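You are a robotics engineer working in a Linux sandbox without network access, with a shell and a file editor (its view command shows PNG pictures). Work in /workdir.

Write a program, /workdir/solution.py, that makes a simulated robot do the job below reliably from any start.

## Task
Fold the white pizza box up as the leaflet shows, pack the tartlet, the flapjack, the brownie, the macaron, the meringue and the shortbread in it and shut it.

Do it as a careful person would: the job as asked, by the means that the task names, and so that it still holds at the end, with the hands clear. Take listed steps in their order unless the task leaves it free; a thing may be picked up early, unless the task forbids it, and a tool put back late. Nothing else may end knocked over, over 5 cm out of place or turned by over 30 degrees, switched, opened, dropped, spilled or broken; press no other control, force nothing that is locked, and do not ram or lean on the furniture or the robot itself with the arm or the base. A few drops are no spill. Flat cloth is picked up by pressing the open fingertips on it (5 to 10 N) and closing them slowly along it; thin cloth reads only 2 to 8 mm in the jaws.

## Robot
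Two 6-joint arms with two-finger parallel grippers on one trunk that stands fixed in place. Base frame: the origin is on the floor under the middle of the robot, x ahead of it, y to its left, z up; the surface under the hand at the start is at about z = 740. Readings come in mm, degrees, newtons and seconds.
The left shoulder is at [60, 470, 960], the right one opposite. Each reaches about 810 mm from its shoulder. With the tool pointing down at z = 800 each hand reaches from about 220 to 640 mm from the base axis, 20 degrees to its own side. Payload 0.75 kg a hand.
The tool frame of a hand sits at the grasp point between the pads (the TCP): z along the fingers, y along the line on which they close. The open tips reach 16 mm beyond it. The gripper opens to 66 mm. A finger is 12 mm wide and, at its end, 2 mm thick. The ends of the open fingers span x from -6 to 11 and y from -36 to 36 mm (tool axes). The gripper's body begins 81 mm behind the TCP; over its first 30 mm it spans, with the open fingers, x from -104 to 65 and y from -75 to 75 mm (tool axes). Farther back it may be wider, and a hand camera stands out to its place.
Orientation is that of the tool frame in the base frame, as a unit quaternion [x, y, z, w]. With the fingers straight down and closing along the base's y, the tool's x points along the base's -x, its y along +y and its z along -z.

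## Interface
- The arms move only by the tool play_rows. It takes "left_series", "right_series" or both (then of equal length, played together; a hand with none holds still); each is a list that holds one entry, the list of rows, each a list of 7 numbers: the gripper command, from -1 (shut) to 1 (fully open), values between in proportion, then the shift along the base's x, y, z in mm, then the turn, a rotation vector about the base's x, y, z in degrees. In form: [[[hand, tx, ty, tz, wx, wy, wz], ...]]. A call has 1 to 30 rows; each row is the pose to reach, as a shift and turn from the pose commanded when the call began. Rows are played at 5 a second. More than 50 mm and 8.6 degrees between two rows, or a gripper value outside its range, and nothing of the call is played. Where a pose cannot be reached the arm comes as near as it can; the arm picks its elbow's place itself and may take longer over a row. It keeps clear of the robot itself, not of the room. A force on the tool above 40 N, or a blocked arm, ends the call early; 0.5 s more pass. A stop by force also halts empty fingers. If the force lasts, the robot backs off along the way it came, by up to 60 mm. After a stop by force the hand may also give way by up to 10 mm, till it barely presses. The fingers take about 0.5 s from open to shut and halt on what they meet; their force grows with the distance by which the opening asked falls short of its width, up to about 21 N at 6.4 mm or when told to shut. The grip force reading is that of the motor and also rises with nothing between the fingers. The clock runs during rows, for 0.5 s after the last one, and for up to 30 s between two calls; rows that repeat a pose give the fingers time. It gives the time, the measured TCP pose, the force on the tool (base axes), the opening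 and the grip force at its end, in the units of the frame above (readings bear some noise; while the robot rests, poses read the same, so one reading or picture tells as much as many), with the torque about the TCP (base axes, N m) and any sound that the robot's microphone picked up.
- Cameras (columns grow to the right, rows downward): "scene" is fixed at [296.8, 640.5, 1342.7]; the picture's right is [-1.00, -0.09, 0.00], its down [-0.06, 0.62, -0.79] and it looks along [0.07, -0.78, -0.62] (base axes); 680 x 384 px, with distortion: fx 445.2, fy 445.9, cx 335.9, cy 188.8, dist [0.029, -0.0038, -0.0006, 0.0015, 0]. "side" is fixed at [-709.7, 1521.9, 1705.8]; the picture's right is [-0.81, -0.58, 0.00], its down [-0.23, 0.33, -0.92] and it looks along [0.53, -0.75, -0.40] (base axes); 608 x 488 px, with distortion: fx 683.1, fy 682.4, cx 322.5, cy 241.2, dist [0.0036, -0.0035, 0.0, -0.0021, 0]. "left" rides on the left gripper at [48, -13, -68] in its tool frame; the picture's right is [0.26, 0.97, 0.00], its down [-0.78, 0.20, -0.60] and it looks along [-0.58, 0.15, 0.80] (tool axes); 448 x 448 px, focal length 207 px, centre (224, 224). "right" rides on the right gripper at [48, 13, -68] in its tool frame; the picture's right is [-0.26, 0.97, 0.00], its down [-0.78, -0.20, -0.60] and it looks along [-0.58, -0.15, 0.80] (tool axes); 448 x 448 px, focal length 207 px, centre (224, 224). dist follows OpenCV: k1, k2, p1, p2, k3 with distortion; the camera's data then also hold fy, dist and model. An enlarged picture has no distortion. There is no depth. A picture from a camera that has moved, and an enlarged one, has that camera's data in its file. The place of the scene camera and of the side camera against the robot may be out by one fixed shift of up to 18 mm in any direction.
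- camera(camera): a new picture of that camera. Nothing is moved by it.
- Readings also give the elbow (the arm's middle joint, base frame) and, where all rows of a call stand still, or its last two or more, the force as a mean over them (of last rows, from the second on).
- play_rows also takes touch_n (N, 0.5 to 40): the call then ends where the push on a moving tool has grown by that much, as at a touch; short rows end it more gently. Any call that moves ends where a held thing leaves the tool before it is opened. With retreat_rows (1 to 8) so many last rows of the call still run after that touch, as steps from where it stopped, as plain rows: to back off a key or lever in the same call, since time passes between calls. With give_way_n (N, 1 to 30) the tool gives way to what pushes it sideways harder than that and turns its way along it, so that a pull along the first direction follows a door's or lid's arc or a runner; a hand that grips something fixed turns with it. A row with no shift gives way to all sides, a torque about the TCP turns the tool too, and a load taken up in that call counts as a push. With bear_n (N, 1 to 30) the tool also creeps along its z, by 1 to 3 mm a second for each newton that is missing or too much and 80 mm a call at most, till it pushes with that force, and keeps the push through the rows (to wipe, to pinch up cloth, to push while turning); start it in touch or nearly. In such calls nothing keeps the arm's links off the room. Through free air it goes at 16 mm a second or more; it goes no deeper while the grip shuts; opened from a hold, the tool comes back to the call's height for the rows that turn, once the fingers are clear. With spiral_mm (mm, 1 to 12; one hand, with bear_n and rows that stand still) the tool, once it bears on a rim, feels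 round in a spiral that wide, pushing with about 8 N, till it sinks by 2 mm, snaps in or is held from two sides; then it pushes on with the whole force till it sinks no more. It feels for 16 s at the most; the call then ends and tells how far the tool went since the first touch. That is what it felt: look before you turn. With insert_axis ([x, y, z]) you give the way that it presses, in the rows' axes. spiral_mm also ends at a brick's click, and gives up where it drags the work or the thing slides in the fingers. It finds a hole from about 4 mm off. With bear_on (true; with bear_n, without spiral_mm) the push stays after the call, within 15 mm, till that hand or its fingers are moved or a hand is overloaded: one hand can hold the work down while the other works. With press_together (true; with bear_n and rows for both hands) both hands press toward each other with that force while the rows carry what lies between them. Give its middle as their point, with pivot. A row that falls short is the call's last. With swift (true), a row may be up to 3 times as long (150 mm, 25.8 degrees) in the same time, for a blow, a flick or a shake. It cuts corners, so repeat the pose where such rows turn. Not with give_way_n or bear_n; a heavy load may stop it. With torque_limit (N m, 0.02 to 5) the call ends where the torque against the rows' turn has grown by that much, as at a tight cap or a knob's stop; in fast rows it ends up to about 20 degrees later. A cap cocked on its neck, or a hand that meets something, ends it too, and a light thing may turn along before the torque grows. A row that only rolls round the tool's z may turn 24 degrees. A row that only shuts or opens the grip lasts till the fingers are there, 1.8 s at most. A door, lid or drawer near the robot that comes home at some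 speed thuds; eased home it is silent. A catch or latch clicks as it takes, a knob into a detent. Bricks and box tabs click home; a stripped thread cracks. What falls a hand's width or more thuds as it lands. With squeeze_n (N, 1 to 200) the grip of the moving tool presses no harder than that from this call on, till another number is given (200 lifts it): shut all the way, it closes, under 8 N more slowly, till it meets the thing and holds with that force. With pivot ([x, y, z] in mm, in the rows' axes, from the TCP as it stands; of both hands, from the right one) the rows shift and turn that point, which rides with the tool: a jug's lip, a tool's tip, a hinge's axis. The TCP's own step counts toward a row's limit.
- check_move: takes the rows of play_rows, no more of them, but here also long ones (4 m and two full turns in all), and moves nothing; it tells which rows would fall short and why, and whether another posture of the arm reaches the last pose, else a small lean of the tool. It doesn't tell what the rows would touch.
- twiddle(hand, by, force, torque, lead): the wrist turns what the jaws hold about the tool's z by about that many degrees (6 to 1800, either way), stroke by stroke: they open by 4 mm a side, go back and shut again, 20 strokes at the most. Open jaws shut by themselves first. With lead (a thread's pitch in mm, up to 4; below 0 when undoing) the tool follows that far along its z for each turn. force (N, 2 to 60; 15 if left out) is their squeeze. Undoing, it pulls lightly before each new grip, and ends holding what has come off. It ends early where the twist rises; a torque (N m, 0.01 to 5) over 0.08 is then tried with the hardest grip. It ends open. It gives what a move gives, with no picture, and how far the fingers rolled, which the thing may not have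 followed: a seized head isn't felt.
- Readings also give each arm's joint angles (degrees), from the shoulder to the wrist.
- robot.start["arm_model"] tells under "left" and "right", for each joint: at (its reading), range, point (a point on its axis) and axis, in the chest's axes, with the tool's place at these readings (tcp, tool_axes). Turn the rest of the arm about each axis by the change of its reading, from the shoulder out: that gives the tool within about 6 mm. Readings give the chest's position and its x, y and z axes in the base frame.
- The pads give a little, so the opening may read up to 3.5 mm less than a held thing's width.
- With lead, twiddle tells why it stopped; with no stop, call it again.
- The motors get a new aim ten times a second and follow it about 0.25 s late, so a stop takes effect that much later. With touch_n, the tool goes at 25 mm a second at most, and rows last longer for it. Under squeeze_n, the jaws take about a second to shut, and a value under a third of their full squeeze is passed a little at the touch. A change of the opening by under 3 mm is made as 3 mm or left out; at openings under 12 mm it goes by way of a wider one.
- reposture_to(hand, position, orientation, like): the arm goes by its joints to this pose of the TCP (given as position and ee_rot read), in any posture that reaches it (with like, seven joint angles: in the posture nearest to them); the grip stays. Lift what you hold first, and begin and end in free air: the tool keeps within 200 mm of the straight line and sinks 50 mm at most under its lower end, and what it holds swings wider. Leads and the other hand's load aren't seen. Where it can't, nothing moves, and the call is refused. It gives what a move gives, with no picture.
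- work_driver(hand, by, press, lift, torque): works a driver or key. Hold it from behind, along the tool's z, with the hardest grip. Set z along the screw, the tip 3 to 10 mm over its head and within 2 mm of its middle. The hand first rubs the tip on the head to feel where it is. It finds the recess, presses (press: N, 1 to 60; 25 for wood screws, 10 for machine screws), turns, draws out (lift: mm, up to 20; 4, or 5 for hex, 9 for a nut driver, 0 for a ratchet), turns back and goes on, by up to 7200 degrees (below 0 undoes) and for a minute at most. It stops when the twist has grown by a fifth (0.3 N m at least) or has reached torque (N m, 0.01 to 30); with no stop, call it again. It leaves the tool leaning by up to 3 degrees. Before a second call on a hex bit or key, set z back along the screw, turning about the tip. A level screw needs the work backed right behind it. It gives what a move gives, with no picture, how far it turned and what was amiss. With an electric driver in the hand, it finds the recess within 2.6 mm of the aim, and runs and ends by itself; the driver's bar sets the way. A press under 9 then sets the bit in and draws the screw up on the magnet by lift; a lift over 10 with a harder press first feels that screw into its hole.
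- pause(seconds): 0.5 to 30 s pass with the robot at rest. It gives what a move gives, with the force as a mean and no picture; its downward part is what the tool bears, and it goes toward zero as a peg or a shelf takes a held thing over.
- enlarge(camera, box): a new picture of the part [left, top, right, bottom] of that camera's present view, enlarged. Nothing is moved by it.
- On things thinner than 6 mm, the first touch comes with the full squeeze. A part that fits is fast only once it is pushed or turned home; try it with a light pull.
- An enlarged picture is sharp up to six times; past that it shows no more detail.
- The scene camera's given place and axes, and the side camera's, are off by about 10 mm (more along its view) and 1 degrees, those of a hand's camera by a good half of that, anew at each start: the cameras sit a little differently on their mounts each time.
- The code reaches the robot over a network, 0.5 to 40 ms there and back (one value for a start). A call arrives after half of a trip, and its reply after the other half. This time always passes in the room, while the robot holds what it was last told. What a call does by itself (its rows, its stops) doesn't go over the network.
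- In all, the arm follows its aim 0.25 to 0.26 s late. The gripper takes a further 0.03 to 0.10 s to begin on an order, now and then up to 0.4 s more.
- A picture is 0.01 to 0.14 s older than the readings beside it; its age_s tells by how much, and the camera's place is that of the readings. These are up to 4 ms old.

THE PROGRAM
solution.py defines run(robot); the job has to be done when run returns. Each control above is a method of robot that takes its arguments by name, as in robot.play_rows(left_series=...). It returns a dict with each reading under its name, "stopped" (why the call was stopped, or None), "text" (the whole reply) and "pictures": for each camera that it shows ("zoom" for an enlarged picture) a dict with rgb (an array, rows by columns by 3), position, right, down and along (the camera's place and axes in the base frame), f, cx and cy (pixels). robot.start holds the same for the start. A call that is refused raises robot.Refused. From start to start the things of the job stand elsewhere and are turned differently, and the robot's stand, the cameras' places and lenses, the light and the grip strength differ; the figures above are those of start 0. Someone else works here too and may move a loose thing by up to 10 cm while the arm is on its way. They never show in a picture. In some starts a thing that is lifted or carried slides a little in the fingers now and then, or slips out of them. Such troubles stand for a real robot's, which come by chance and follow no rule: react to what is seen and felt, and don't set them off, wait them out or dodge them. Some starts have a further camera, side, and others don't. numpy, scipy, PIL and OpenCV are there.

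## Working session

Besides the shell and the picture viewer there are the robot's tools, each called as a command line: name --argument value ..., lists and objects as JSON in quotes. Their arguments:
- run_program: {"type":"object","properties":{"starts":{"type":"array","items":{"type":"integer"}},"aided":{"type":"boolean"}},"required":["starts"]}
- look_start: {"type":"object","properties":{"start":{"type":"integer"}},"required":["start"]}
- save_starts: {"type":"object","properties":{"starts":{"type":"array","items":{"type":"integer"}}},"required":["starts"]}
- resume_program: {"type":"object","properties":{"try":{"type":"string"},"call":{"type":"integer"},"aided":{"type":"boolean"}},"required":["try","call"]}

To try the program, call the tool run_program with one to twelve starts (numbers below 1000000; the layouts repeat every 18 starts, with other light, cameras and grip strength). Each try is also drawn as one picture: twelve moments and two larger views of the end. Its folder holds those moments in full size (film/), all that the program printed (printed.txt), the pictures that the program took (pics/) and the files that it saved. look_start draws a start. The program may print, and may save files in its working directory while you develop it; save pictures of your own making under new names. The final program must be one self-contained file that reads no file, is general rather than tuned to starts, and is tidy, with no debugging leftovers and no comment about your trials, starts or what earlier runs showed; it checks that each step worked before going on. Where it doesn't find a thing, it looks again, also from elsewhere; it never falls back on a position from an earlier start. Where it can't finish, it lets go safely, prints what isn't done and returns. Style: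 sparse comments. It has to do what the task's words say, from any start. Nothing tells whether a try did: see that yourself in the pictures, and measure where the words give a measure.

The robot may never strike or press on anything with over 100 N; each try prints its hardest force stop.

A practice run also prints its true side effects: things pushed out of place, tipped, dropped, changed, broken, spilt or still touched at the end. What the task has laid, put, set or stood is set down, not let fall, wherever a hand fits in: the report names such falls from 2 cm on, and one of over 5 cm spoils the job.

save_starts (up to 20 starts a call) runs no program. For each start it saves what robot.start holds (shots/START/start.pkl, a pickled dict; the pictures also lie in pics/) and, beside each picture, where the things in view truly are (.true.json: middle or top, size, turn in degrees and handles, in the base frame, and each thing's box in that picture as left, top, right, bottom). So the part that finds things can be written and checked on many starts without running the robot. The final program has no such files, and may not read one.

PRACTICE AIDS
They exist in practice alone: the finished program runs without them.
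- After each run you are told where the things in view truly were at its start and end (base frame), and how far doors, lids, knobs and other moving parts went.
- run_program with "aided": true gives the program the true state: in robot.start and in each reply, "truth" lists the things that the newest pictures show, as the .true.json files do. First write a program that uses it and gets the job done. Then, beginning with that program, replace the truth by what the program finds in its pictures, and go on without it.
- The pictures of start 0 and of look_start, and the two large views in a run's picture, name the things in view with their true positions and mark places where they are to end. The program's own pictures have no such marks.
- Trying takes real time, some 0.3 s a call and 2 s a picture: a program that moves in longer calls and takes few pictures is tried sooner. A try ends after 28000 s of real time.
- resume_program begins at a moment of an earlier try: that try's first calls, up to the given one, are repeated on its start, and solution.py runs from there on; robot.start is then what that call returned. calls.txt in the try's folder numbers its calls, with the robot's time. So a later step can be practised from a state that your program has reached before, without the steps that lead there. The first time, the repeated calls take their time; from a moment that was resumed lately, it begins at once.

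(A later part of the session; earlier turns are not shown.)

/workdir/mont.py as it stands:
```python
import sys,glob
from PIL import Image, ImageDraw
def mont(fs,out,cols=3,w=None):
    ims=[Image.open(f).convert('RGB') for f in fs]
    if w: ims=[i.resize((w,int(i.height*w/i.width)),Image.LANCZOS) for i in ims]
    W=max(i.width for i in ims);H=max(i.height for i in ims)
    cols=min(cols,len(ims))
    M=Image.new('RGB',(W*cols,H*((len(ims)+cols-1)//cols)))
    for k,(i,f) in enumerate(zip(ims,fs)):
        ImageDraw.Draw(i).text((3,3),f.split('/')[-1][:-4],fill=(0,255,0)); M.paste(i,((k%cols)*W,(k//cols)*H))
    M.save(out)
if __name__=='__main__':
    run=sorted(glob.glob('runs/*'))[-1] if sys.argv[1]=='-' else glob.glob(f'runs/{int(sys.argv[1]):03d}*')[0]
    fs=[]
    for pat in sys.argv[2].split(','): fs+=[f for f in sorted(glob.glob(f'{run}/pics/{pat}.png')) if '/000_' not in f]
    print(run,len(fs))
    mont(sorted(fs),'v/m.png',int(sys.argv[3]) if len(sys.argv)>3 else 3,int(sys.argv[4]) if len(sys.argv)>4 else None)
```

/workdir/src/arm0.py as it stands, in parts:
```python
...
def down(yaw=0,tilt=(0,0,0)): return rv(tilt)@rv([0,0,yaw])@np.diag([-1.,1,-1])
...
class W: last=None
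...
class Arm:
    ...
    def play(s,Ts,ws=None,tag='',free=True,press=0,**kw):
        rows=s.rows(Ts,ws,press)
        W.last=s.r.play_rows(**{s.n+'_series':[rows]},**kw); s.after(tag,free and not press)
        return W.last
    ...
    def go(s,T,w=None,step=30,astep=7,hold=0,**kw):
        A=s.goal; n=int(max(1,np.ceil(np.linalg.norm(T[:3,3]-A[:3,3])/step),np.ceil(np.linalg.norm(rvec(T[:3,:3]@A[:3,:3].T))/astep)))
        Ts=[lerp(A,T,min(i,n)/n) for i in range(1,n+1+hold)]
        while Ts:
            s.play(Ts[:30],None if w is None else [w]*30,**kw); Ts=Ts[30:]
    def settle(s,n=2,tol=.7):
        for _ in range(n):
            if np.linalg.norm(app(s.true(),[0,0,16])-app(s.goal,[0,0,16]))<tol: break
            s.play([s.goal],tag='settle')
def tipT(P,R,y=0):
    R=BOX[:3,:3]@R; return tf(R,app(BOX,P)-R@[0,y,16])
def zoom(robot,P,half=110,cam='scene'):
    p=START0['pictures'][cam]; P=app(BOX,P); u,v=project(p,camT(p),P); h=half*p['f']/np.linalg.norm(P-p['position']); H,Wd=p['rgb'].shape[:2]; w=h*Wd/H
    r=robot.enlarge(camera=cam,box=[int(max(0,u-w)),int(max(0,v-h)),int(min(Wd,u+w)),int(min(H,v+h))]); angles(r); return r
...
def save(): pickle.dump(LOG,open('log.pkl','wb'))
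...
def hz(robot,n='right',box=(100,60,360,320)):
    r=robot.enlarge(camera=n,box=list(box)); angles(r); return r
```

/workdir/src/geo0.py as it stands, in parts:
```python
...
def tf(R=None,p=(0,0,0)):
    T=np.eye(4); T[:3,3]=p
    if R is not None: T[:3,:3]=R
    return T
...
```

run_program --starts '[0]' --aided true

```text
start 0: the program ran to its end; ended at 25 s after 25 calls; force stops 0; side effects: tb box is still touched; picture: runs/010_start0/film.png
truly, at the start (base frame, mm): white pizza box middle [452.0, -228.0, 741.0], turned -175.0 degrees; tartlet middle [434.0, 248.0, 753.0], turned -114.0 degrees; white pizza box inside top [452.0, -230.0, 743.0], turned -175.0 degrees; flapjack middle [395.0, 176.0, 753.0], turned -30.0 degrees; brownie middle [510.0, 208.0, 754.0], turned -123.0 degrees; macaron middle [471.0, 135.0, 754.0], turned -111.0 degrees; meringue middle [586.0, 167.0, 754.0], turned -25.0 degrees; shortbread middle [547.0, 95.0, 752.0], turned -32.0 degrees; white pizza box right front ear middle [315.0, -108.0, 741.0], turned to -0.0 degrees (shut 90.0, open 0.0); white pizza box right side middle [327.0, -240.0, 741.0], turned to 0.0 degrees (shut 90.0, open 0.0); white pizza box front wall middle [440.0, -98.0, 741.0], turned to -0.0 degrees (shut 90.0, open 0.0); small baking tray middle [490.0, 171.0, 744.0], turned -118.0 degrees; white pizza box wall top middle [437.0, -70.0, 741.0], turned to 0.0 degrees (shut 90.0, open 0.0); white pizza box inner wall middle [435.0, -44.0, 741.0], turned to 0.0 degrees (shut 90.0, open 0.0); white pizza box right back ear middle [339.0, -369.0, 741.0], turned to 0.0 degrees (shut 90.0, open 0.0); white pizza box left front ear middle [564.0, -84.0, 741.0], turned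 to -0.0 degrees (shut 90.0, open 0.0)
truly, at the end (base frame, mm): white pizza box middle [458.0, -231.0, 741.0], turned -179.0 degrees; tartlet middle [434.0, 248.0, 753.0], turned -114.0 degrees; white pizza box inside top [458.0, -233.0, 743.0], turned -179.0 degrees; flapjack middle [395.0, 176.0, 753.0], turned -30.0 degrees; brownie middle [510.0, 208.0, 754.0], turned -123.0 degrees; macaron middle [471.0, 135.0, 754.0], turned -111.0 degrees; meringue middle [586.0, 167.0, 754.0], turned -25.0 degrees; shortbread middle [547.0, 95.0, 752.0], turned -32.0 degrees; white pizza box right side middle [333.0, -233.0, 742.0], turned to 0.6 degrees (shut 90.0, open 0.0); white pizza box right back ear middle [335.0, -363.0, 742.0], turned to 0.1 degrees (shut 90.0, open 0.0); white pizza box right front ear middle [330.0, -101.0, 742.0], turned to 0.1 degrees (shut 90.0, open 0.0); white pizza box back wall middle [461.0, -362.0, 741.0], turned to 0.0 degrees (shut 90.0, open 0.0); white pizza box front wall middle [456.0, -100.0, 742.0], turned to 0.2 degrees (shut 90.0, open 0.0); white pizza box wall top middle [455.0, -73.0, 742.0], turned to -0.0 degrees (shut 90.0, open 0.0); white pizza box inner wall middle [455.0, -46.0, 742.0], turned to -0.0 degrees (shut 90.0, open 0.0); white pizza box left side middle [584.0, -229.0, 742.0], turned to -0.0 degrees (shut 90.0, open 0.0)
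truly, parts that move: white pizza box right front ear turns from 90 (shut) to 0 (open) degrees: -0 at the start, -0 to 0.1 on the way, 0.1 at the end; white pizza box right side turns from 90 (shut) to 0 (open) degrees: 0 at the start, 0 to 5.4 on the way, 0.6 at the end; white pizza box front wall turns from 90 (shut) to 0 (open) degrees: -0 at the start, -0 to 0.2 on the way, 0.2 at the end; white pizza box wall top turns from 90 (shut) to 0 (open) degrees: 0 at the start, 0 to 0 on the way, -0 at the end; white pizza box inner wall turns from 90 (shut) to 0 (open) degrees: 0 at the start, 0 to 0 on the way, -0 at the end; white pizza box right back ear turns from 90 (shut) to 0 (open) degrees: 0 at the start, 0 to 0.1 on the way, 0.1 at the end; white pizza box left front ear turns from 90 (shut) to 0 (open) degrees: -0 at the start, -0 to -0 on the way, -0 at the end; white pizza box back wall turns from 90 (shut) to 0 (open) degrees: -0 at the start, -0 to 0.1 on the way, 0 at the end
4 l  [ 315.5 -432.   289.6] e [ 2.3 -2.4 -4.4] [ 0.9  0.3 -0.3] F [ 1.  -2.9  1.2] w 65.9 0.1 
8 r  [129.3   3.   20.6] e [ 5.4  3.  -8.4] [-1.   1.1 -0.3] F [0.4 0.9 1.2] w 60.2 0.0 
9 r settle [126.5   1.   23.6] e [ 2.5  1.  -5.4] [-0.4  0.8  0.3] F [-0.5  0.2 -0.7] w 60.2 0.0 
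10 r  [126.3   4.1   2.5] e [ 2.4  4.1 -3.5] [-0.6  0.7 -0.2] F [-0.9 -0.2  1. ] w 60.2 0.1 
11 r settle [122.7  -1.4   5.3] e [-1.3 -1.4 -0.7] [ 0.1 -0.3 -0.3] F [ 0.8 -0.4 -1.7] w 60.2 0.0 
11 r settle [123.6   0.1   6.6] e [-0.3  0.1  0.6] [-0.2  0.  -0. ] F [ 1.2  1.2 -0.6] w 60.2 0.1 
12 r press [126.7   2.5   2. ] e [2.7 2.5 0.3] [-0.2  0.4  0.2] F [-4.  -3.5 19.7] w 58.9 0.1 
14 r close [122.6   2.5   2.1] e [1.1 2.5 0.3] [-0.3  0.1  0.1] F [-1.  -2.  17.9] w 50.6 3.8 
    {} [([452.0, -228.0, 741.0], -175.0, 0)]
15 r turn [122.5   2.3   2.8] e [3.2 2.3 0. ] [-0.4  0.2  0.1] F [-7.2 -4.7 23.2] w 50.2 3.3 
    {'right side': 2.2} [([452.0, -228.0, 741.0], -175.0, 0)]
16 r turn [122.3   2.1   4.1] e [3.  2.1 0. ] [-0.5  0.2  0.2] F [-7.8 -5.7 24.6] w 50.2 3.0 
    {'right side': 5.4} [([452.0, -228.0, 741.0], -175.0, 0)]
18 r turn [113.6   2.4   4.6] e [-5.6  2.4 -0.9] [ 0.2 -0.5  0.2] F [ 2.2 -0.4 15.6] w 31.4 1.0 
    {'right side': 0.7} [([452.0, -228.0, 741.0], -175.0, 0)]
20 r turn [112.5   2.1   4.2] e [-6.4  2.1 -3. ] [ 0.1 -0.8 -0.1] F [ 3.5  0.3 12.3] w 15.4 1.6 
    {'right side': 0.6} [([445.0, -230.0, 741.0], -175.0, 0)]
22 r turn [117.8   3.5   3.3] e [ 0.   3.5 -8.2] [-0.4 -0.2  0.4] F [0.9 0.  6.2] w 0.0 9.9 
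    {'right side': 0.6} [([434.0, -231.0, 741.0], -175.0, 0)]
24 r turn [117.7   5.2   3.9] e [  2.9   5.2 -13.4] [-0.9 -0.1  0.5] F [-1.8 -1.3  1.1] w 0.0 9.9 
    {'right side': 0.6} [([434.0, -231.0, 741.0], -175.0, 0)]
25 r open [118.    0.2  20.4] e [-0.6  0.2  0.4] [ 0.  -0.1  0.1] F [-0.2  0.2 12.3] w 57.6 0.1 
    {'right side': 0.6} [([458.0, -231.0, 741.0], -179.0, 0)]
```

```bash
cd /workdir; python3 mont.py - '*' 4 420
```

```text
runs/010_start0 8
```

View /workdir/v/m.png

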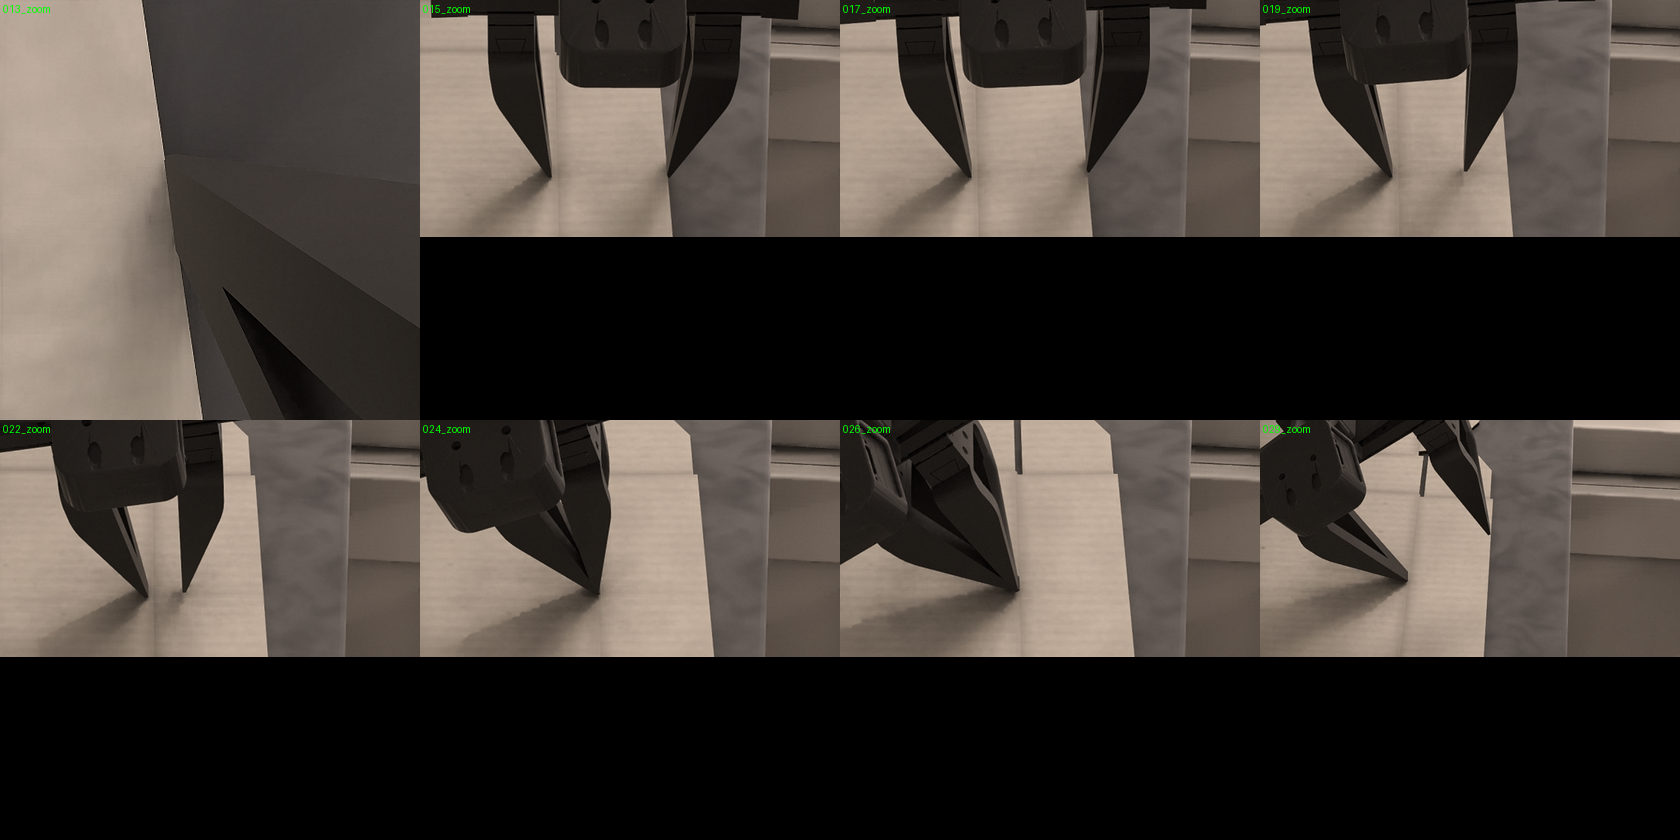

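```bash
cd /workdir; ls; ls src runs; cat src/geo0.py; cat src/kin0.py; cat src/arm0.py; cat mk0.sh; cat src/start0.py | head -c 1500
```

```text
an1.py
an2.py
an3.py
an4.py
an5.py
fit5.pkl
lp.py
mk0.sh
mont.py
pics
rect.py
runs
shots
solution.py
src
start0
tools_truth.py
truepose.npy
v
runs:
002_start0
003_start0
004_start5
005_start0
006_start0
007_start0
008_start0
009_start0
010_start0

src:
arm0.py
exp0.py
geo0.py
kin0.py
start0.py
import numpy as np, cv2
from scipy.spatial.transform import Rotation as Rot
def rv(v): return Rot.from_rotvec(v,degrees=True).as_matrix()
def tf(R=None,p=(0,0,0)):
    T=np.eye(4); T[:3,3]=p
    if R is not None: T[:3,:3]=R
    return T
def about(pt,ax,deg):
    R=rv(np.asarray(ax,float)*deg); return tf(R,pt-R@np.asarray(pt,float))
def app(T,P): return np.asarray(P)@T[:3,:3].T+T[:3,3]
def camT(p): return tf(np.array([p['right'],p['down'],p['along']]).T,p['position'])
def project(p,T,P):
    c=(P-T[:3,3])@T[:3,:3]; z=np.maximum(c[...,2],1e-3); x=c[...,0]/z;y=c[...,1]/z
    if 'dist' in p:
        k1,k2,p1,p2,k3=p['dist']; r=np.minimum(x*x+y*y,3); s=1+k1*r+k2*r*r+k3*r**3
        x,y=x*s+2*p1*x*y+p2*(r+2*x*x),y*s+p1*(r+2*y*y)+2*p2*x*y
    return np.stack([p['f']*x+p['cx']-.5,p.get('fy',p['f'])*y+p['cy']-.5],-1)
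half=[(0,-205.4),(40,-205.4),(41,-208.4),(70.5,-208.4),(71.5,-205.4),(95.5,-205.4),(99,-161.4),(99,-154.6),(102.6,-154.6),(102.6,-106.6),(104.5,-103.2),(104.6,-161.7),(137.5,-161.7),(147.3,-142),(147.3,-103.2),(149.6,-103.2),(149.6,103.2),(147.8,103.2),(147.8,138.5),(137.8,157.8),(105,157.8),(104.8,103.2),(101.6,106.4),(101.6,154.6),(98.2,154.6),(98.3,160.4),(106.1,162.4),(115,169.2),(127.1,185.5),(137.4,204),(137.4,335),(98.4,350),(98,357.4),(92.2,357.4),(80.8,397),(0,397)]
OUT=np.array(half+[(-x,y) for x,y in half[-2:0:-1]])
SLOTS=[np.array([(37.8,-101.4),(37.8,-97.1),(74,-97.1),(74,-101.4)])+[dx,0] for dx in (0,-111.8)]
def samples(step=5):
    P=[];N=[]
    for poly in [OUT]+SLOTS:
        for a,b in zip(poly,np.roll(poly,-1,0)):
            L=np.linalg.norm(b-a)
            if L<8: continue
            n=max(1,int(L/step)); d=(b-a)/L
            for t in (np.arange(n)+.5)/n:
                q=a+(b-a)*t
                if 100<abs(q[0])<106 and abs(d[1])>.9 and 103<abs(q[1])<162: continue
                P.append([*q,2.8]); N.append([d[1],-d[0],0])
    return np.array(P),np.array(N)
SP,SN=samples()
FING=np.array([(5.1,0,16),(-5.1,0,16),(5.1,2.2,16),(-5.1,2.2,16),(15.5,6,-38),(17,20,-38),(26,8,-50),(26,22,-50),(-29,8,-54),(-29,22,-54),(-22,8,-72),(15,8,-72),(-22,22,-72),(15,22,-72)])
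def finger_mask(p,mount,w,grow=6):
    m=np.zeros(p['rgb'].shape[:2],np.uint8)
    for s in (1,-1):
        for part in (FING[:6],FING[[0,1,2,3,4,5,8,9]],FING[4:]):
            F=(part+[0,w/2,0])*[1,s,1]
            uv=np.clip(project(p,mount,F),-3000,3000).astype(np.int32); cv2.fillConvexPoly(m,cv2.convexHull(uv),1)
    return cv2.dilate(m,np.ones((2*grow+1,)*2,np.uint8))>0
def sample(img,uv): return cv2.remap(img,uv[...,0].astype(np.float32),uv[...,1].astype(np.float32),cv2.INTER_LINEAR,borderMode=cv2.BORDER_REPLICATE)
def fit_flat(p,T0,B,mask,ranges=(30,30,20,12,8,5,3,3),P=None,N=None,prior=(15,5),sign=1):
    g=cv2.GaussianBlur(np.log(p['rgb'].astype(np.float32).mean(2)+10),(0,0),.8); H,W=g.shape
    P=app(B,SP if P is None else P); N=(SN if N is None else N)@B[:3,:3].T
    x=np.zeros(6); cam=lambda x:tf(rv(x[3:])@T0[:3,:3],T0[:3,3]+x[:3])
    D=np.cross(N,B[:3,2])
    for r in ranges:
        T=cam(x); uv=project(p,T,P); t=project(p,T,P+D)-uv; n=np.stack([t[:,1],-t[:,0]],1); n/=np.linalg.norm(n,axis=1)[:,None]+1e-9
        n*=np.sign(((project(p,T,P+N)-uv)*n).sum(1))[:,None]
        ok=(uv>3).all(1)&(uv[:,0]<W-4)&(uv[:,1]<H-4)&((P-T[:3,3])@T[:3,2]>10)
        ok[ok]&=~mask[uv[ok,1].astype(int),uv[ok,0].astype(int)]
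        k=np.arange(-r-1,r+1.1,.5); U=uv[ok,None]+k[None,:,None]*n[ok,None]
        pr=sample(g,U); gr=sign*(pr[:,:-2]-pr[:,2:])*(sample(mask.astype(np.float32),U)[:,1:-1]<.5); k=k[1:-1]
        i=np.clip((np.minimum(gr,.25)*np.exp(-.5*(k/r)**2)+.05*gr).argmax(1),1,len(k)-2); j=np.arange(len(i))
        for _ in range(3): i=np.clip(i+(gr[j,i+1]>gr[j,i])-(gr[j,i-1]>gr[j,i]),1,len(k)-2)
        a,b,c=gr[j,i-1],gr[j,i],gr[j,i+1]; d=k[i]+.25*np.clip((a-c)/np.minimum(a-2*b+c,-1e-6),-1,1)
        good=b>.06; Pk=P[ok][good]; nk=n[ok][good]; tgt=((uv[ok]*n[ok]).sum(1)+d)[good]
        f=lambda x:(project(p,cam(x),Pk)*nk).sum(1)-tgt
        pw=np.repeat(1/np.array(prior),3)
        for it in range(4):
            e=f(x); J=np.stack([(f(x+h*.01)-e)/.01 for h in np.eye(6)],1); sc=max(r/(2+it),.6); w=1/(1+(e/sc)**2)**2/sc**2/3
            A=J.T@(J*w[:,None])+np.diag(pw**2); x=x-np.linalg.solve(A,J.T@(w*e)+pw**2*x)
    e=f(x)
    return cam(x),dict(n=int(ok.sum()),inl=int((abs(e)<1).sum()),rms=float(np.sqrt(np.mean(e[abs(e)<1]**2))),cov=np.linalg.inv(A),uv=project(p,cam(x),P[ok]),x=x)
JI=[0,1,3,4,5,6]
class Kin:
    def __init__(s,start,n):
        m=start['arm_model'][n]; s.at=np.array(m['at'])[JI]; s.pt=np.array(m['point'])[JI]+[0,0,960]
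        s.ax=np.array(m['axis'])[JI]; s.ax/=np.linalg.norm(s.ax,axis=1)[:,None]; s.lim=np.array(m['range'])[JI]
        U,_,V=np.linalg.svd(np.array(m['tool_axes']).T); s.T0=tf(U@V,np.array(m['tcp'])+[0,0,960])
    def chain(s,q):
        T=np.eye(4); pts=[];axs=[]
        for i in range(6):
            pts.append(app(T,s.pt[i])); axs.append(T[:3,:3]@s.ax[i]); T=T@about(s.pt[i],s.ax[i],q[i]-s.at[i])
        return T@s.T0,np.array(pts),np.array(axs)
    def fk(s,q): return s.chain(q)[0]
    def jac(s,q):
        T,p,a=s.chain(q); return T,np.vstack([np.cross(a,T[:3,3]-p).T*np.pi/180,a.T])
    def grav(s,q):
        T,p,a=s.chain(q)
        ms=[(1,.79,.3*p[1]+.7*p[2]),(2,.32,.65*p[2]+.35*p[4]),(3,.41,.17*p[2]+.83*p[4]),(4,.12,app(T,[0,0,-160])),(5,.62,app(T,[-25,0,-100]))]
        return np.array([sum(m*np.cross(c-p[i],[0,0,-9.81e-3])@a[i] for j,m,c in ms if j>=i) for i in range(6)])
    def ik(s,T,q):
        q=np.array(q,float)
        for _ in range(40):
            C,J=s.jac(q); e=np.r_[T[:3,3]-C[:3,3],Rot.from_matrix(T[:3,:3]@C[:3,:3].T).as_rotvec(degrees=True)]
            if abs(e).max()<.02: break
            W=np.array([1,1,1,3,3,3.]); A=J*W[:,None]; d=np.linalg.solve(A.T@A+.02*np.eye(6),A.T@(e*W))
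            q=np.clip(q+d*min(1,20/abs(d).max()),s.lim[:,0],s.lim[:,1])
        return q,abs(e).max()
import pickle,time
np.set_printoptions(suppress=True,linewidth=200,precision=1)
LOG=[]
CAL={'right':([0.97,-0.22,0.44,-3.85,-2.78,1.53],[-7.1,5.5,-1.5,-.3,-.3,.1]),'left':([0.2,1.43,-0.27,-0.16,-2.14,2.67],[-6.1,-.6,1.2,-.2,-1,0])}
def rvec(R): return Rot.from_matrix(R).as_rotvec(degrees=True)
def down(yaw=0,tilt=(0,0,0)): return rv(tilt)@rv([0,0,yaw])@np.diag([-1.,1,-1])
def lerp(A,B,t): return tf(rv(t*rvec(B[:3,:3]@A[:3,:3].T))@A[:3,:3],A[:3,3]+t*(B[:3,3]-A[:3,3]))
class W: last=None
KP=np.array([1.8,4.8,4.0,1.0,1.8,.6])
class Arm:
    def __init__(s,robot,n,sync=True):
        s.r=robot;s.n=n; s.K=Kin(START0,n)
        if W.last is None: W.last=robot.start
        s.off=np.array(CAL[n][0]); b=CAL[n][1]; s.B=tf(None,b[:3]+s.K.pt[1])@tf(rv(b[3:]))@tf(None,-s.K.pt[1])
        s.cmd=s.read(); s.w=W.last[n+'_width']
        s.bp=np.array([.33,.9,.45,.25,.2,.35]); s.bm=np.array([-.33,-.7,-.85,-.25,-.2,-.35])
        if sync:
            W.last=robot.reposture_to(hand=n,position=list(map(float,s.cmd[:3,3])),orientation=list(map(float,Rot.from_matrix(s.cmd[:3,:3]).as_quat())))
        s.qc=s.q(); s.goal=s.true()
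    def read(s): return tf(Rot.from_quat(W.last[s.n+'_ee_rot']).as_matrix(),W.last[s.n+'_position'])
    def q(s): return s.K.ik(s.read(),np.array(W.last[s.n+'_joint angles'])[JI])[0]
    def true(s): return s.B@s.K.fk(s.q()+s.off)
    def solve(s,T,q):
        q,e=s.K.ik(np.linalg.inv(s.B)@T,q+s.off)
        if e>1: print('UNREACHABLE',s.n,round(e,1))
        return q-s.off
    def rows(s,Ts,ws=None,press=0):
        rows=[]; s.q0=qe=s.q(); q=qe.copy(); qe=qe.copy(); s.run=np.zeros(6); C=s.cmd
        for i,T in enumerate(Ts):
            q=s.solve(T,q); d=q-qe; mv=abs(d)>.06
            s.run=np.where(mv,np.where(s.run*d>0,s.run+d,d),s.run); qe=np.where(mv,q,qe)
            mid=(s.bp+s.bm)/2
            if press:
                J=s.K.jac(q)[1]; qc=q+np.where(mv,np.where(d>0,s.bp,s.bm),mid)+J[:3].T@[0,0,-press]*180/np.pi/1000/KP
            else: qc=np.where(s.run>0,qe+s.bp,np.where(s.run<0,qe+s.bm,np.clip(s.qc,qe+.7*s.bm+.3*s.bp,qe+.7*s.bp+.3*s.bm)))
            C=s.K.fk(qc)
            if ws is not None: s.w=float(np.clip(ws[i],0,66))
            rows.append([s.w/33-1,*map(float,C[:3,3]-s.cmd[:3,3]),*map(float,rvec(C[:3,:3]@s.cmd[:3,:3].T))])
        s.cmd=C; s.qc=qc; s.goal=Ts[-1]
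        return rows
    def after(s,tag,free):
        q=s.q(); d=s.qc-q
        if free:
            k=np.where(abs(s.run)>.1,.7,0); moved=abs(q-s.q0)>.1
            s.bp=np.where((s.run>0)&(moved|(d>s.bp)),s.bp+k*(d-s.bp),s.bp); s.bm=np.where((s.run<0)&(moved|(d<s.bm)),s.bm+k*(d-s.bm),s.bm)
        if 'measured one' in W.last['text']: s.cmd=s.read(); s.qc=q
        s.report(tag)
    def play(s,Ts,ws=None,tag='',free=True,press=0,**kw):
        rows=s.rows(Ts,ws,press)
        W.last=s.r.play_rows(**{s.n+'_series':[rows]},**kw); s.after(tag,free and not press)
        return W.last
    def report(s,tag=''):
        T=s.true(); G=s.goal; tip=[0,0,16]
        extra=[l for l in W.last['text'].split('\n') if 'sound' in l or 'heard' in l]
        print(f"{W.last['time']:.0f}",s.n[0],tag,app(np.linalg.inv(BOX),app(T,tip)),'e',BOX[:3,:3].T@(app(T,tip)-app(G,tip)),rvec(T[:3,:3]@G[:3,:3].T),'F',np.array(W.last[s.n+'_ft_force']),'w',W.last[s.n+'_width'],W.last[s.n+'_finger_force'],W.last['stopped'] or '',*extra)
        LOG.append(dict(arm=s.n,cmd=s.cmd,goal=G,qc=s.qc,run=s.run,q0=s.q0,tag=tag,reply={k:v for k,v in W.last.items() if k!='pictures'}))
    def go(s,T,w=None,step=30,astep=7,hold=0,**kw):
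        A=s.goal; n=int(max(1,np.ceil(np.linalg.norm(T[:3,3]-A[:3,3])/step),np.ceil(np.linalg.norm(rvec(T[:3,:3]@A[:3,:3].T))/astep)))
        Ts=[lerp(A,T,min(i,n)/n) for i in range(1,n+1+hold)]
        while Ts:
            s.play(Ts[:30],None if w is None else [w]*30,**kw); Ts=Ts[30:]
    def settle(s,n=2,tol=.7):
        for _ in range(n):
            if np.linalg.norm(app(s.true(),[0,0,16])-app(s.goal,[0,0,16]))<tol: break
            s.play([s.goal],tag='settle')
def tipT(P,R,y=0):
    R=BOX[:3,:3]@R; return tf(R,app(BOX,P)-R@[0,y,16])
def zoom(robot,P,half=110,cam='scene'):
    p=START0['pictures'][cam]; P=app(BOX,P); u,v=project(p,camT(p),P); h=half*p['f']/np.linalg.norm(P-p['position']); H,Wd=p['rgb'].shape[:2]; w=h*Wd/H
    r=robot.enlarge(camera=cam,box=[int(max(0,u-w)),int(max(0,v-h)),int(min(Wd,u+w)),int(min(H,v+h))]); angles(r); return r
def angles(r):
    T=r.get('truth') or []
    print('   ',{t['name'][16:]:t['now'] for t in T if 'now' in t and abs(t['now'])>.5},[(t['centre'],t['yaw'],t['tilt']) for t in T if t['name']=='white pizza box'])
def save(): pickle.dump(LOG,open('log.pkl','wb'))
BOX=tf(rv([0,0,-174.6]),[452.2,-228.2,740])
def hz(robot,n='right',box=(100,60,360,320)):
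    r=robot.enlarge(camera=n,box=list(box)); angles(r); return r
cat src/geo0.py src/kin0.py src/start0.py src/arm0.py - > solution.py
START0={'arm_model': {'left': {'at': [51.25, 13.56, 0.0, 82.19, 0.04, 85.56, 50.98], 'range': [[-175.0, 175.0], [-104.0, 70.0], [0.0, 0.0], [2.0, 178.0], [-175.0, 175.0], [-105.0, 126.0], [-175.0, 175.0]], 'point': [[60.0, 470.0, -48.1], [60.0, 470.0, 0.0], [60.0, 470.0, 0.0], [140.3, 370.0, 277.7], [264.8, 214.8, 257.6], [327.1, 137.2, 247.6], [325.5, 139.0, 142.9]], 'axis': [[0.0, 0.0, -1.0], [0.7799, 0.6259, 0.0], [0.0, 0.0, 0.0], [0.7799, 0.6259, 0.0], [-0.6227, 0.776, 0.1003], [0.7799, 0.6259, -0.0006], [0.0148, -0.0175, 0.9997]], 'slides': [False, False, False, False, False, False, False], 'tcp': [324.2, 140.7, 47.9], 'tool_axes': [[-0.9999, 0.0039, 0.0141], [0.0041, 0.9998, 0.0174], [-0.014, 0.0175, -0.9997]]}, 'right': {'at': [51.09, 12.06, 0.0, 79.77, 0.04, 89.39, 50.9], 'range': [[-175.0, 175.0], [-104.0, 70.0], [0.0, 0.0], [2.0, 178.0], [-175.0, 175.0], [-105.0, 126.0], [-175.0, 175.0]], 'point': [[60.0, -470.0, -48.0], [60.0, -470.0, 0.0], [60.0, -470.0, 0.0], [135.9, -375.9, 280.9], [261.5, -220.4, 274.6], [324.3, -142.6, 271.4], [322.8, -144.3, 166.7]], 'axis': [[0.0, 0.0, 1.0], [-0.7781, 0.6281, 0.0], [0.0, 0.0, 0.0], [-0.7781, 0.6281, 0.0], [0.6278, 0.7777, -0.0318], [-0.7781, 0.6281, 0.0007], [-0.0139, -0.016, -0.9998]], 'slides': [False, False, False, False, False, False, False], 'tcp': [321.6, -145.8, 71.7], 'tool_axes': [[-0.9999, -0.0024, 0.0131], [-0.0026, 0.9999, -0.0159], [-0.0131, -0.016, -0.9998]]}}, 'pictures': {'scene': {'position': [296.8, 640.5, 
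```

View /workdir/start0/pics/000_scene.png

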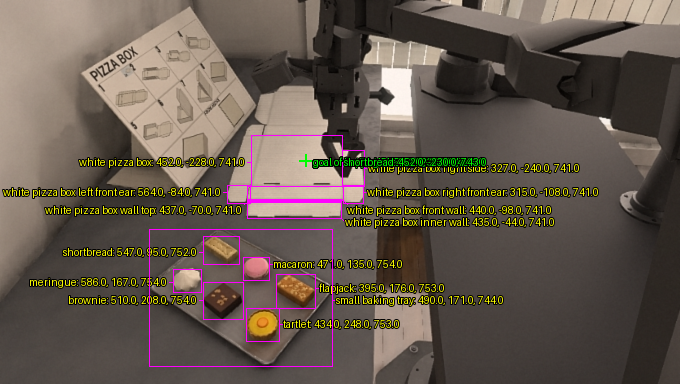

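View /workdir/start0/pics/000_side.png

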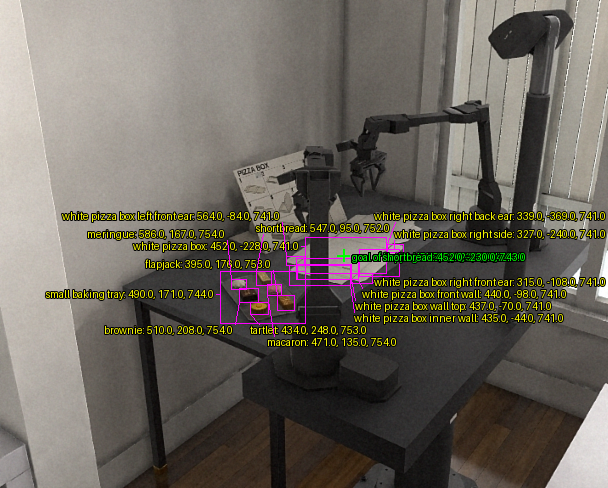

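```bash
cd /workdir; sed -n '/^def run/,$p' solution.py; cat runs/010_start0/printed.txt; cat runs/009_start0/printed.txt | tail -30; ls runs/010_start0 runs/010_start0/pics
```

```text
def run(robot):
    R=Arm(robot,'right'); L=Arm(robot,'left')
    L.go(tf(down(-60),[100,170,1050]))
    def P(psi,w,z=2.8,x=94): return tipT([x,0,z],down(-90,[0,-psi,0]),-w/2)
    R.go(P(-2,60,30),w=60); R.settle(1)
    R.go(P(-2,60,7),step=8); R.settle(2)
    R.go(P(-2,60,2.8),press=18,hold=1,tag='press')
    R.play([P(-2,w,2.8) for w in (58,56,55,55,55,55)],[0]*6,press=18,tag='close',squeeze_n=5); hz(robot,box=(230,130,330,230))
    w=W.last['right_width']; a0=-2
    for top in (0,3,6,10,20,35):
        R.play([P(a,w) for a in np.linspace(a0,top,4+(top-a0)//3)[1:]],press=18,tag='turn'); zoom(robot,[120,0,30],50); a0=top
    R.play([P(top,w) for w in (55,60,60)],[60,60,60],press=10,tag='open'); zoom(robot,[120,0,30],70)
    save()
4 l  [ 315.5 -432.   289.6] e [ 2.3 -2.4 -4.4] [ 0.9  0.3 -0.3] F [ 1.  -2.9  1.2] w 65.9 0.1 
8 r  [129.3   3.   20.6] e [ 5.4  3.  -8.4] [-1.   1.1 -0.3] F [0.4 0.9 1.2] w 60.2 0.0 
9 r settle [126.5   1.   23.6] e [ 2.5  1.  -5.4] [-0.4  0.8  0.3] F [-0.5  0.2 -0.7] w 60.2 0.0 
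10 r  [126.3   4.1   2.5] e [ 2.4  4.1 -3.5] [-0.6  0.7 -0.2] F [-0.9 -0.2  1. ] w 60.2 0.1 
11 r settle [122.7  -1.4   5.3] e [-1.3 -1.4 -0.7] [ 0.1 -0.3 -0.3] F [ 0.8 -0.4 -1.7] w 60.2 0.0 
11 r settle [123.6   0.1   6.6] e [-0.3  0.1  0.6] [-0.2  0.  -0. ] F [ 1.2  1.2 -0.6] w 60.2 0.1 
12 r press [126.7   2.5   2. ] e [2.7 2.5 0.3] [-0.2  0.4  0.2] F [-4.  -3.5 19.7] w 58.9 0.1 
14 r close [122.6   2.5   2.1] e [1.1 2.5 0.3] [-0.3  0.1  0.1] F [-1.  -2.  17.9] w 50.6 3.8 
    {} [([452.0, -228.0, 741.0], -175.0, 0)]
15 r turn [122.5   2.3   2.8] e [3.2 2.3 0. ] [-0.4  0.2  0.1] F [-7.2 -4.7 23.2] w 50.2 3.3 
    {'right side': 2.2} [([452.0, -228.0, 741.0], -175.0, 0)]
16 r turn [122.3   2.1   4.1] e [3.  2.1 0. ] [-0.5  0.2  0.2] F [-7.8 -5.7 24.6] w 50.2 3.0 
    {'right side': 5.4} [([452.0, -228.0, 741.0], -175.0, 0)]
18 r turn [113.6   2.4   4.6] e [-5.6  2.4 -0.9] [ 0.2 -0.5  0.2] F [ 2.2 -0.4 15.6] w 31.4 1.0 
    {'right side': 0.7} [([452.0, -228.0, 741.0], -175.0, 0)]
20 r turn [112.5   2.1   4.2] e [-6.4  2.1 -3. ] [ 0.1 -0.8 -0.1] F [ 3.5  0.3 12.3] w 15.4 1.6 
    {'right side': 0.6} [([445.0, -230.0, 741.0], -175.0, 0)]
22 r turn [117.8   3.5   3.3] e [ 0.   3.5 -8.2] [-0.4 -0.2  0.4] F [0.9 0.  6.2] w 0.0 9.9 
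    {'right side': 0.6} [([434.0, -231.0, 741.0], -175.0, 0)]
24 r turn [117.7   5.2   3.9] e [  2.9   5.2 -13.4] [-0.9 -0.1  0.5] F [-1.8 -1.3  1.1] w 0.0 9.9 
    {'right side': 0.6} [([434.0, -231.0, 741.0], -175.0, 0)]
25 r open [118.    0.2  20.4] e [-0.6  0.2  0.4] [ 0.  -0.1  0.1] F [-0.2  0.2 12.3] w 57.6 0.1 
    {'right side': 0.6} [([458.0, -231.0, 741.0], -179.0, 0)]
4 l  [ 315.8 -431.8  289. ] e [ 2.7 -2.3 -5. ] [ 1.2  0.3 -0.1] F [ 1.  -2.8  1. ] w 65.9 0.1 
8 r  [131.8   3.2  19.7] e [ 5.8  3.2 -9.3] [-1.   1.4 -0.2] F [-0.1  1.   0.4] w 60.2 0.2 
9 r settle [127.1   1.   23.7] e [ 1.1  1.  -5.3] [-0.6  0.4  0.3] F [-0.1 -0.1 -0.7] w 60.2 0.0 
10 r  [127.7   1.6   4. ] e [ 1.7  1.6 -1.9] [-0.3  0.3  0.1] F [-0.4  0.5  1.1] w 60.2 0.1 
11 r settle [126.6   0.3   4.4] e [ 0.6  0.3 -1.6] [ 0.1  0.1 -0.1] F [ 0.  -0.6 -2. ] w 60.2 0.0 
11 r settle [126.1  -0.1   6. ] e [ 0.1 -0.1  0. ] [ 0.1  0.1 -0.3] F [-0.4 -1.1 -2.3] w 60.2 0.0 
12 r press [125.3   0.4   1.8] e [-0.7  0.4  0.1] [-0.  -0.1 -0.1] F [-0.4  0.2  3.1] w 60.2 0.2 
14 r close [122.7   0.1   2.1] e [0.3 0.1 0.2] [0.  0.1 0.1] F [-0.8 -1.5  5.1] w 49.9 5.9 
    {} [([452.0, -228.0, 741.0], -175.0, 0)]
16 r turn [119.1   1.4   8.9] e [-0.4  1.4 -2.4] [-0.2 -0.1  0.3] F [-1.2 -0.9  2.6] w 29.1 0.1 
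    {} [([451.0, -228.0, 741.0], -174.0, 0)]
18 r open [122.4  -0.2  13. ] e [-1.8 -0.2 -0. ] [ 0.1 -0.3 -0.2] F [1.4 0.8 8.1] w 59.2 0.1 
    {'right front ear': 0.6} [([460.0, -227.0, 741.0], -175.0, 0)]
19 r  [126.7   0.4   5.6] e [ 0.8  0.4 -0.3] [-0.3  0.3 -0.1] F [ 1.4  1.9 -2.4] w 60.2 0.0 
20 r settle [127.1  -0.4   5.9] e [ 1.1 -0.4 -0.1] [ 0.3 -0.1  0.4] F [ 1.8  2.  -2.7] w 60.2 0.1 
    {'right front ear': 0.6} [([460.0, -227.0, 741.0], -175.0, 0)]
21 r press [127.8   0.9   1.8] e [1.8 0.9 0.1] [-0.1 -0.   0.1] F [-1.4 -2.1  4.3] w 60.2 0.0 
23 r close [122.9  -0.1   2.3] e [ 0.4 -0.1  0.4] [-0.1 -0.2 -0.2] F [-0.6 -1.1  5.8] w 36.2 4.7 
    {'right front ear': 0.6} [([459.0, -226.0, 741.0], -175.0, 0)]
27 r turn [109.3   2.7   9.7] e [ 0.5  2.7 -5.9] [-0.9 -0.4 -0.1] F [-2.7 -2.   1.7] w 0.0 16.6 
    {'right front ear': 0.6} [([460.0, -226.0, 742.0], -175.0, 0)]
28 r open [116.6  -0.1  24.7] e [-0.6 -0.1  0.7] [-0.3 -0.1  0.2] F [0.9 0.1 9.2] w 57.9 0.0 
    {'right front ear': 0.6} [([461.0, -226.0, 741.0], -175.0, 0)]
30 r  [126.2  -0.6   5.9] e [ 0.3 -0.6 -0.1] [-0.   0.  -0.2] F [ 1.7  1.4 -1.7] w 59.5 0.1 
    {'right front ear': 0.6} [([461.0, -226.0, 741.0], -175.0, 0)]
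runs/010_start0:
calls.txt
film
film.png
log.pkl
pics
printed.txt
solution.py

runs/010_start0/pics:
000_left.json
000_left.png
000_right.json
000_right.png
000_scene.json
000_scene.png
000_side.json
000_side.png
013_zoom.json
013_zoom.png
015_zoom.json
015_zoom.png
017_zoom.json
017_zoom.png
019_zoom.json
019_zoom.png
022_zoom.json
022_zoom.png
024_zoom.json
024_zoom.png
026_zoom.json
026_zoom.png
029_zoom.json
029_zoom.png
```

```bash
cd /workdir; sh mk0.sh <<'E'
def run(robot):
    R=Arm(robot,'right'); L=Arm(robot,'left')
    L.go(tf(down(-60),[100,170,1050]))
    def P(psi,w,z=2.8,x=91): return tipT([x,0,z],down(-90,[0,-psi,0]),-w/2)
    R.go(P(-2,63,30),w=63); R.settle(1)
    R.go(P(-2,63,7),step=8); R.settle(2)
    R.go(P(-2,62,2.8),press=22,hold=1,tag='press')
    R.play([P(-2,w,2.8) for w in (60,58,57,57,57,57)],[0]*6,press=22,tag='close',squeeze_n=13); hz(robot,box=(230,130,330,230))
    w=W.last['right_width']; a0=-2
    for top in (6,15,30,45):
        R.play([P(a,w) for a in np.linspace(a0,top,4+(top-a0)//3)[1:]],press=22,tag='turn'); zoom(robot,[120,0,30],50); a0=top
        if W.last['right_width']<30: break
    w=W.last['right_width']
    R.play([P(top,w) for w in np.linspace(w,66,4)],np.linspace(w,66,4),press=15,tag='open'); zoom(robot,[120,0,30],70)
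    robot.pause(seconds=5); zoom(robot,[120,0,30],70)
    save()
E
```

```text
(no output)
```

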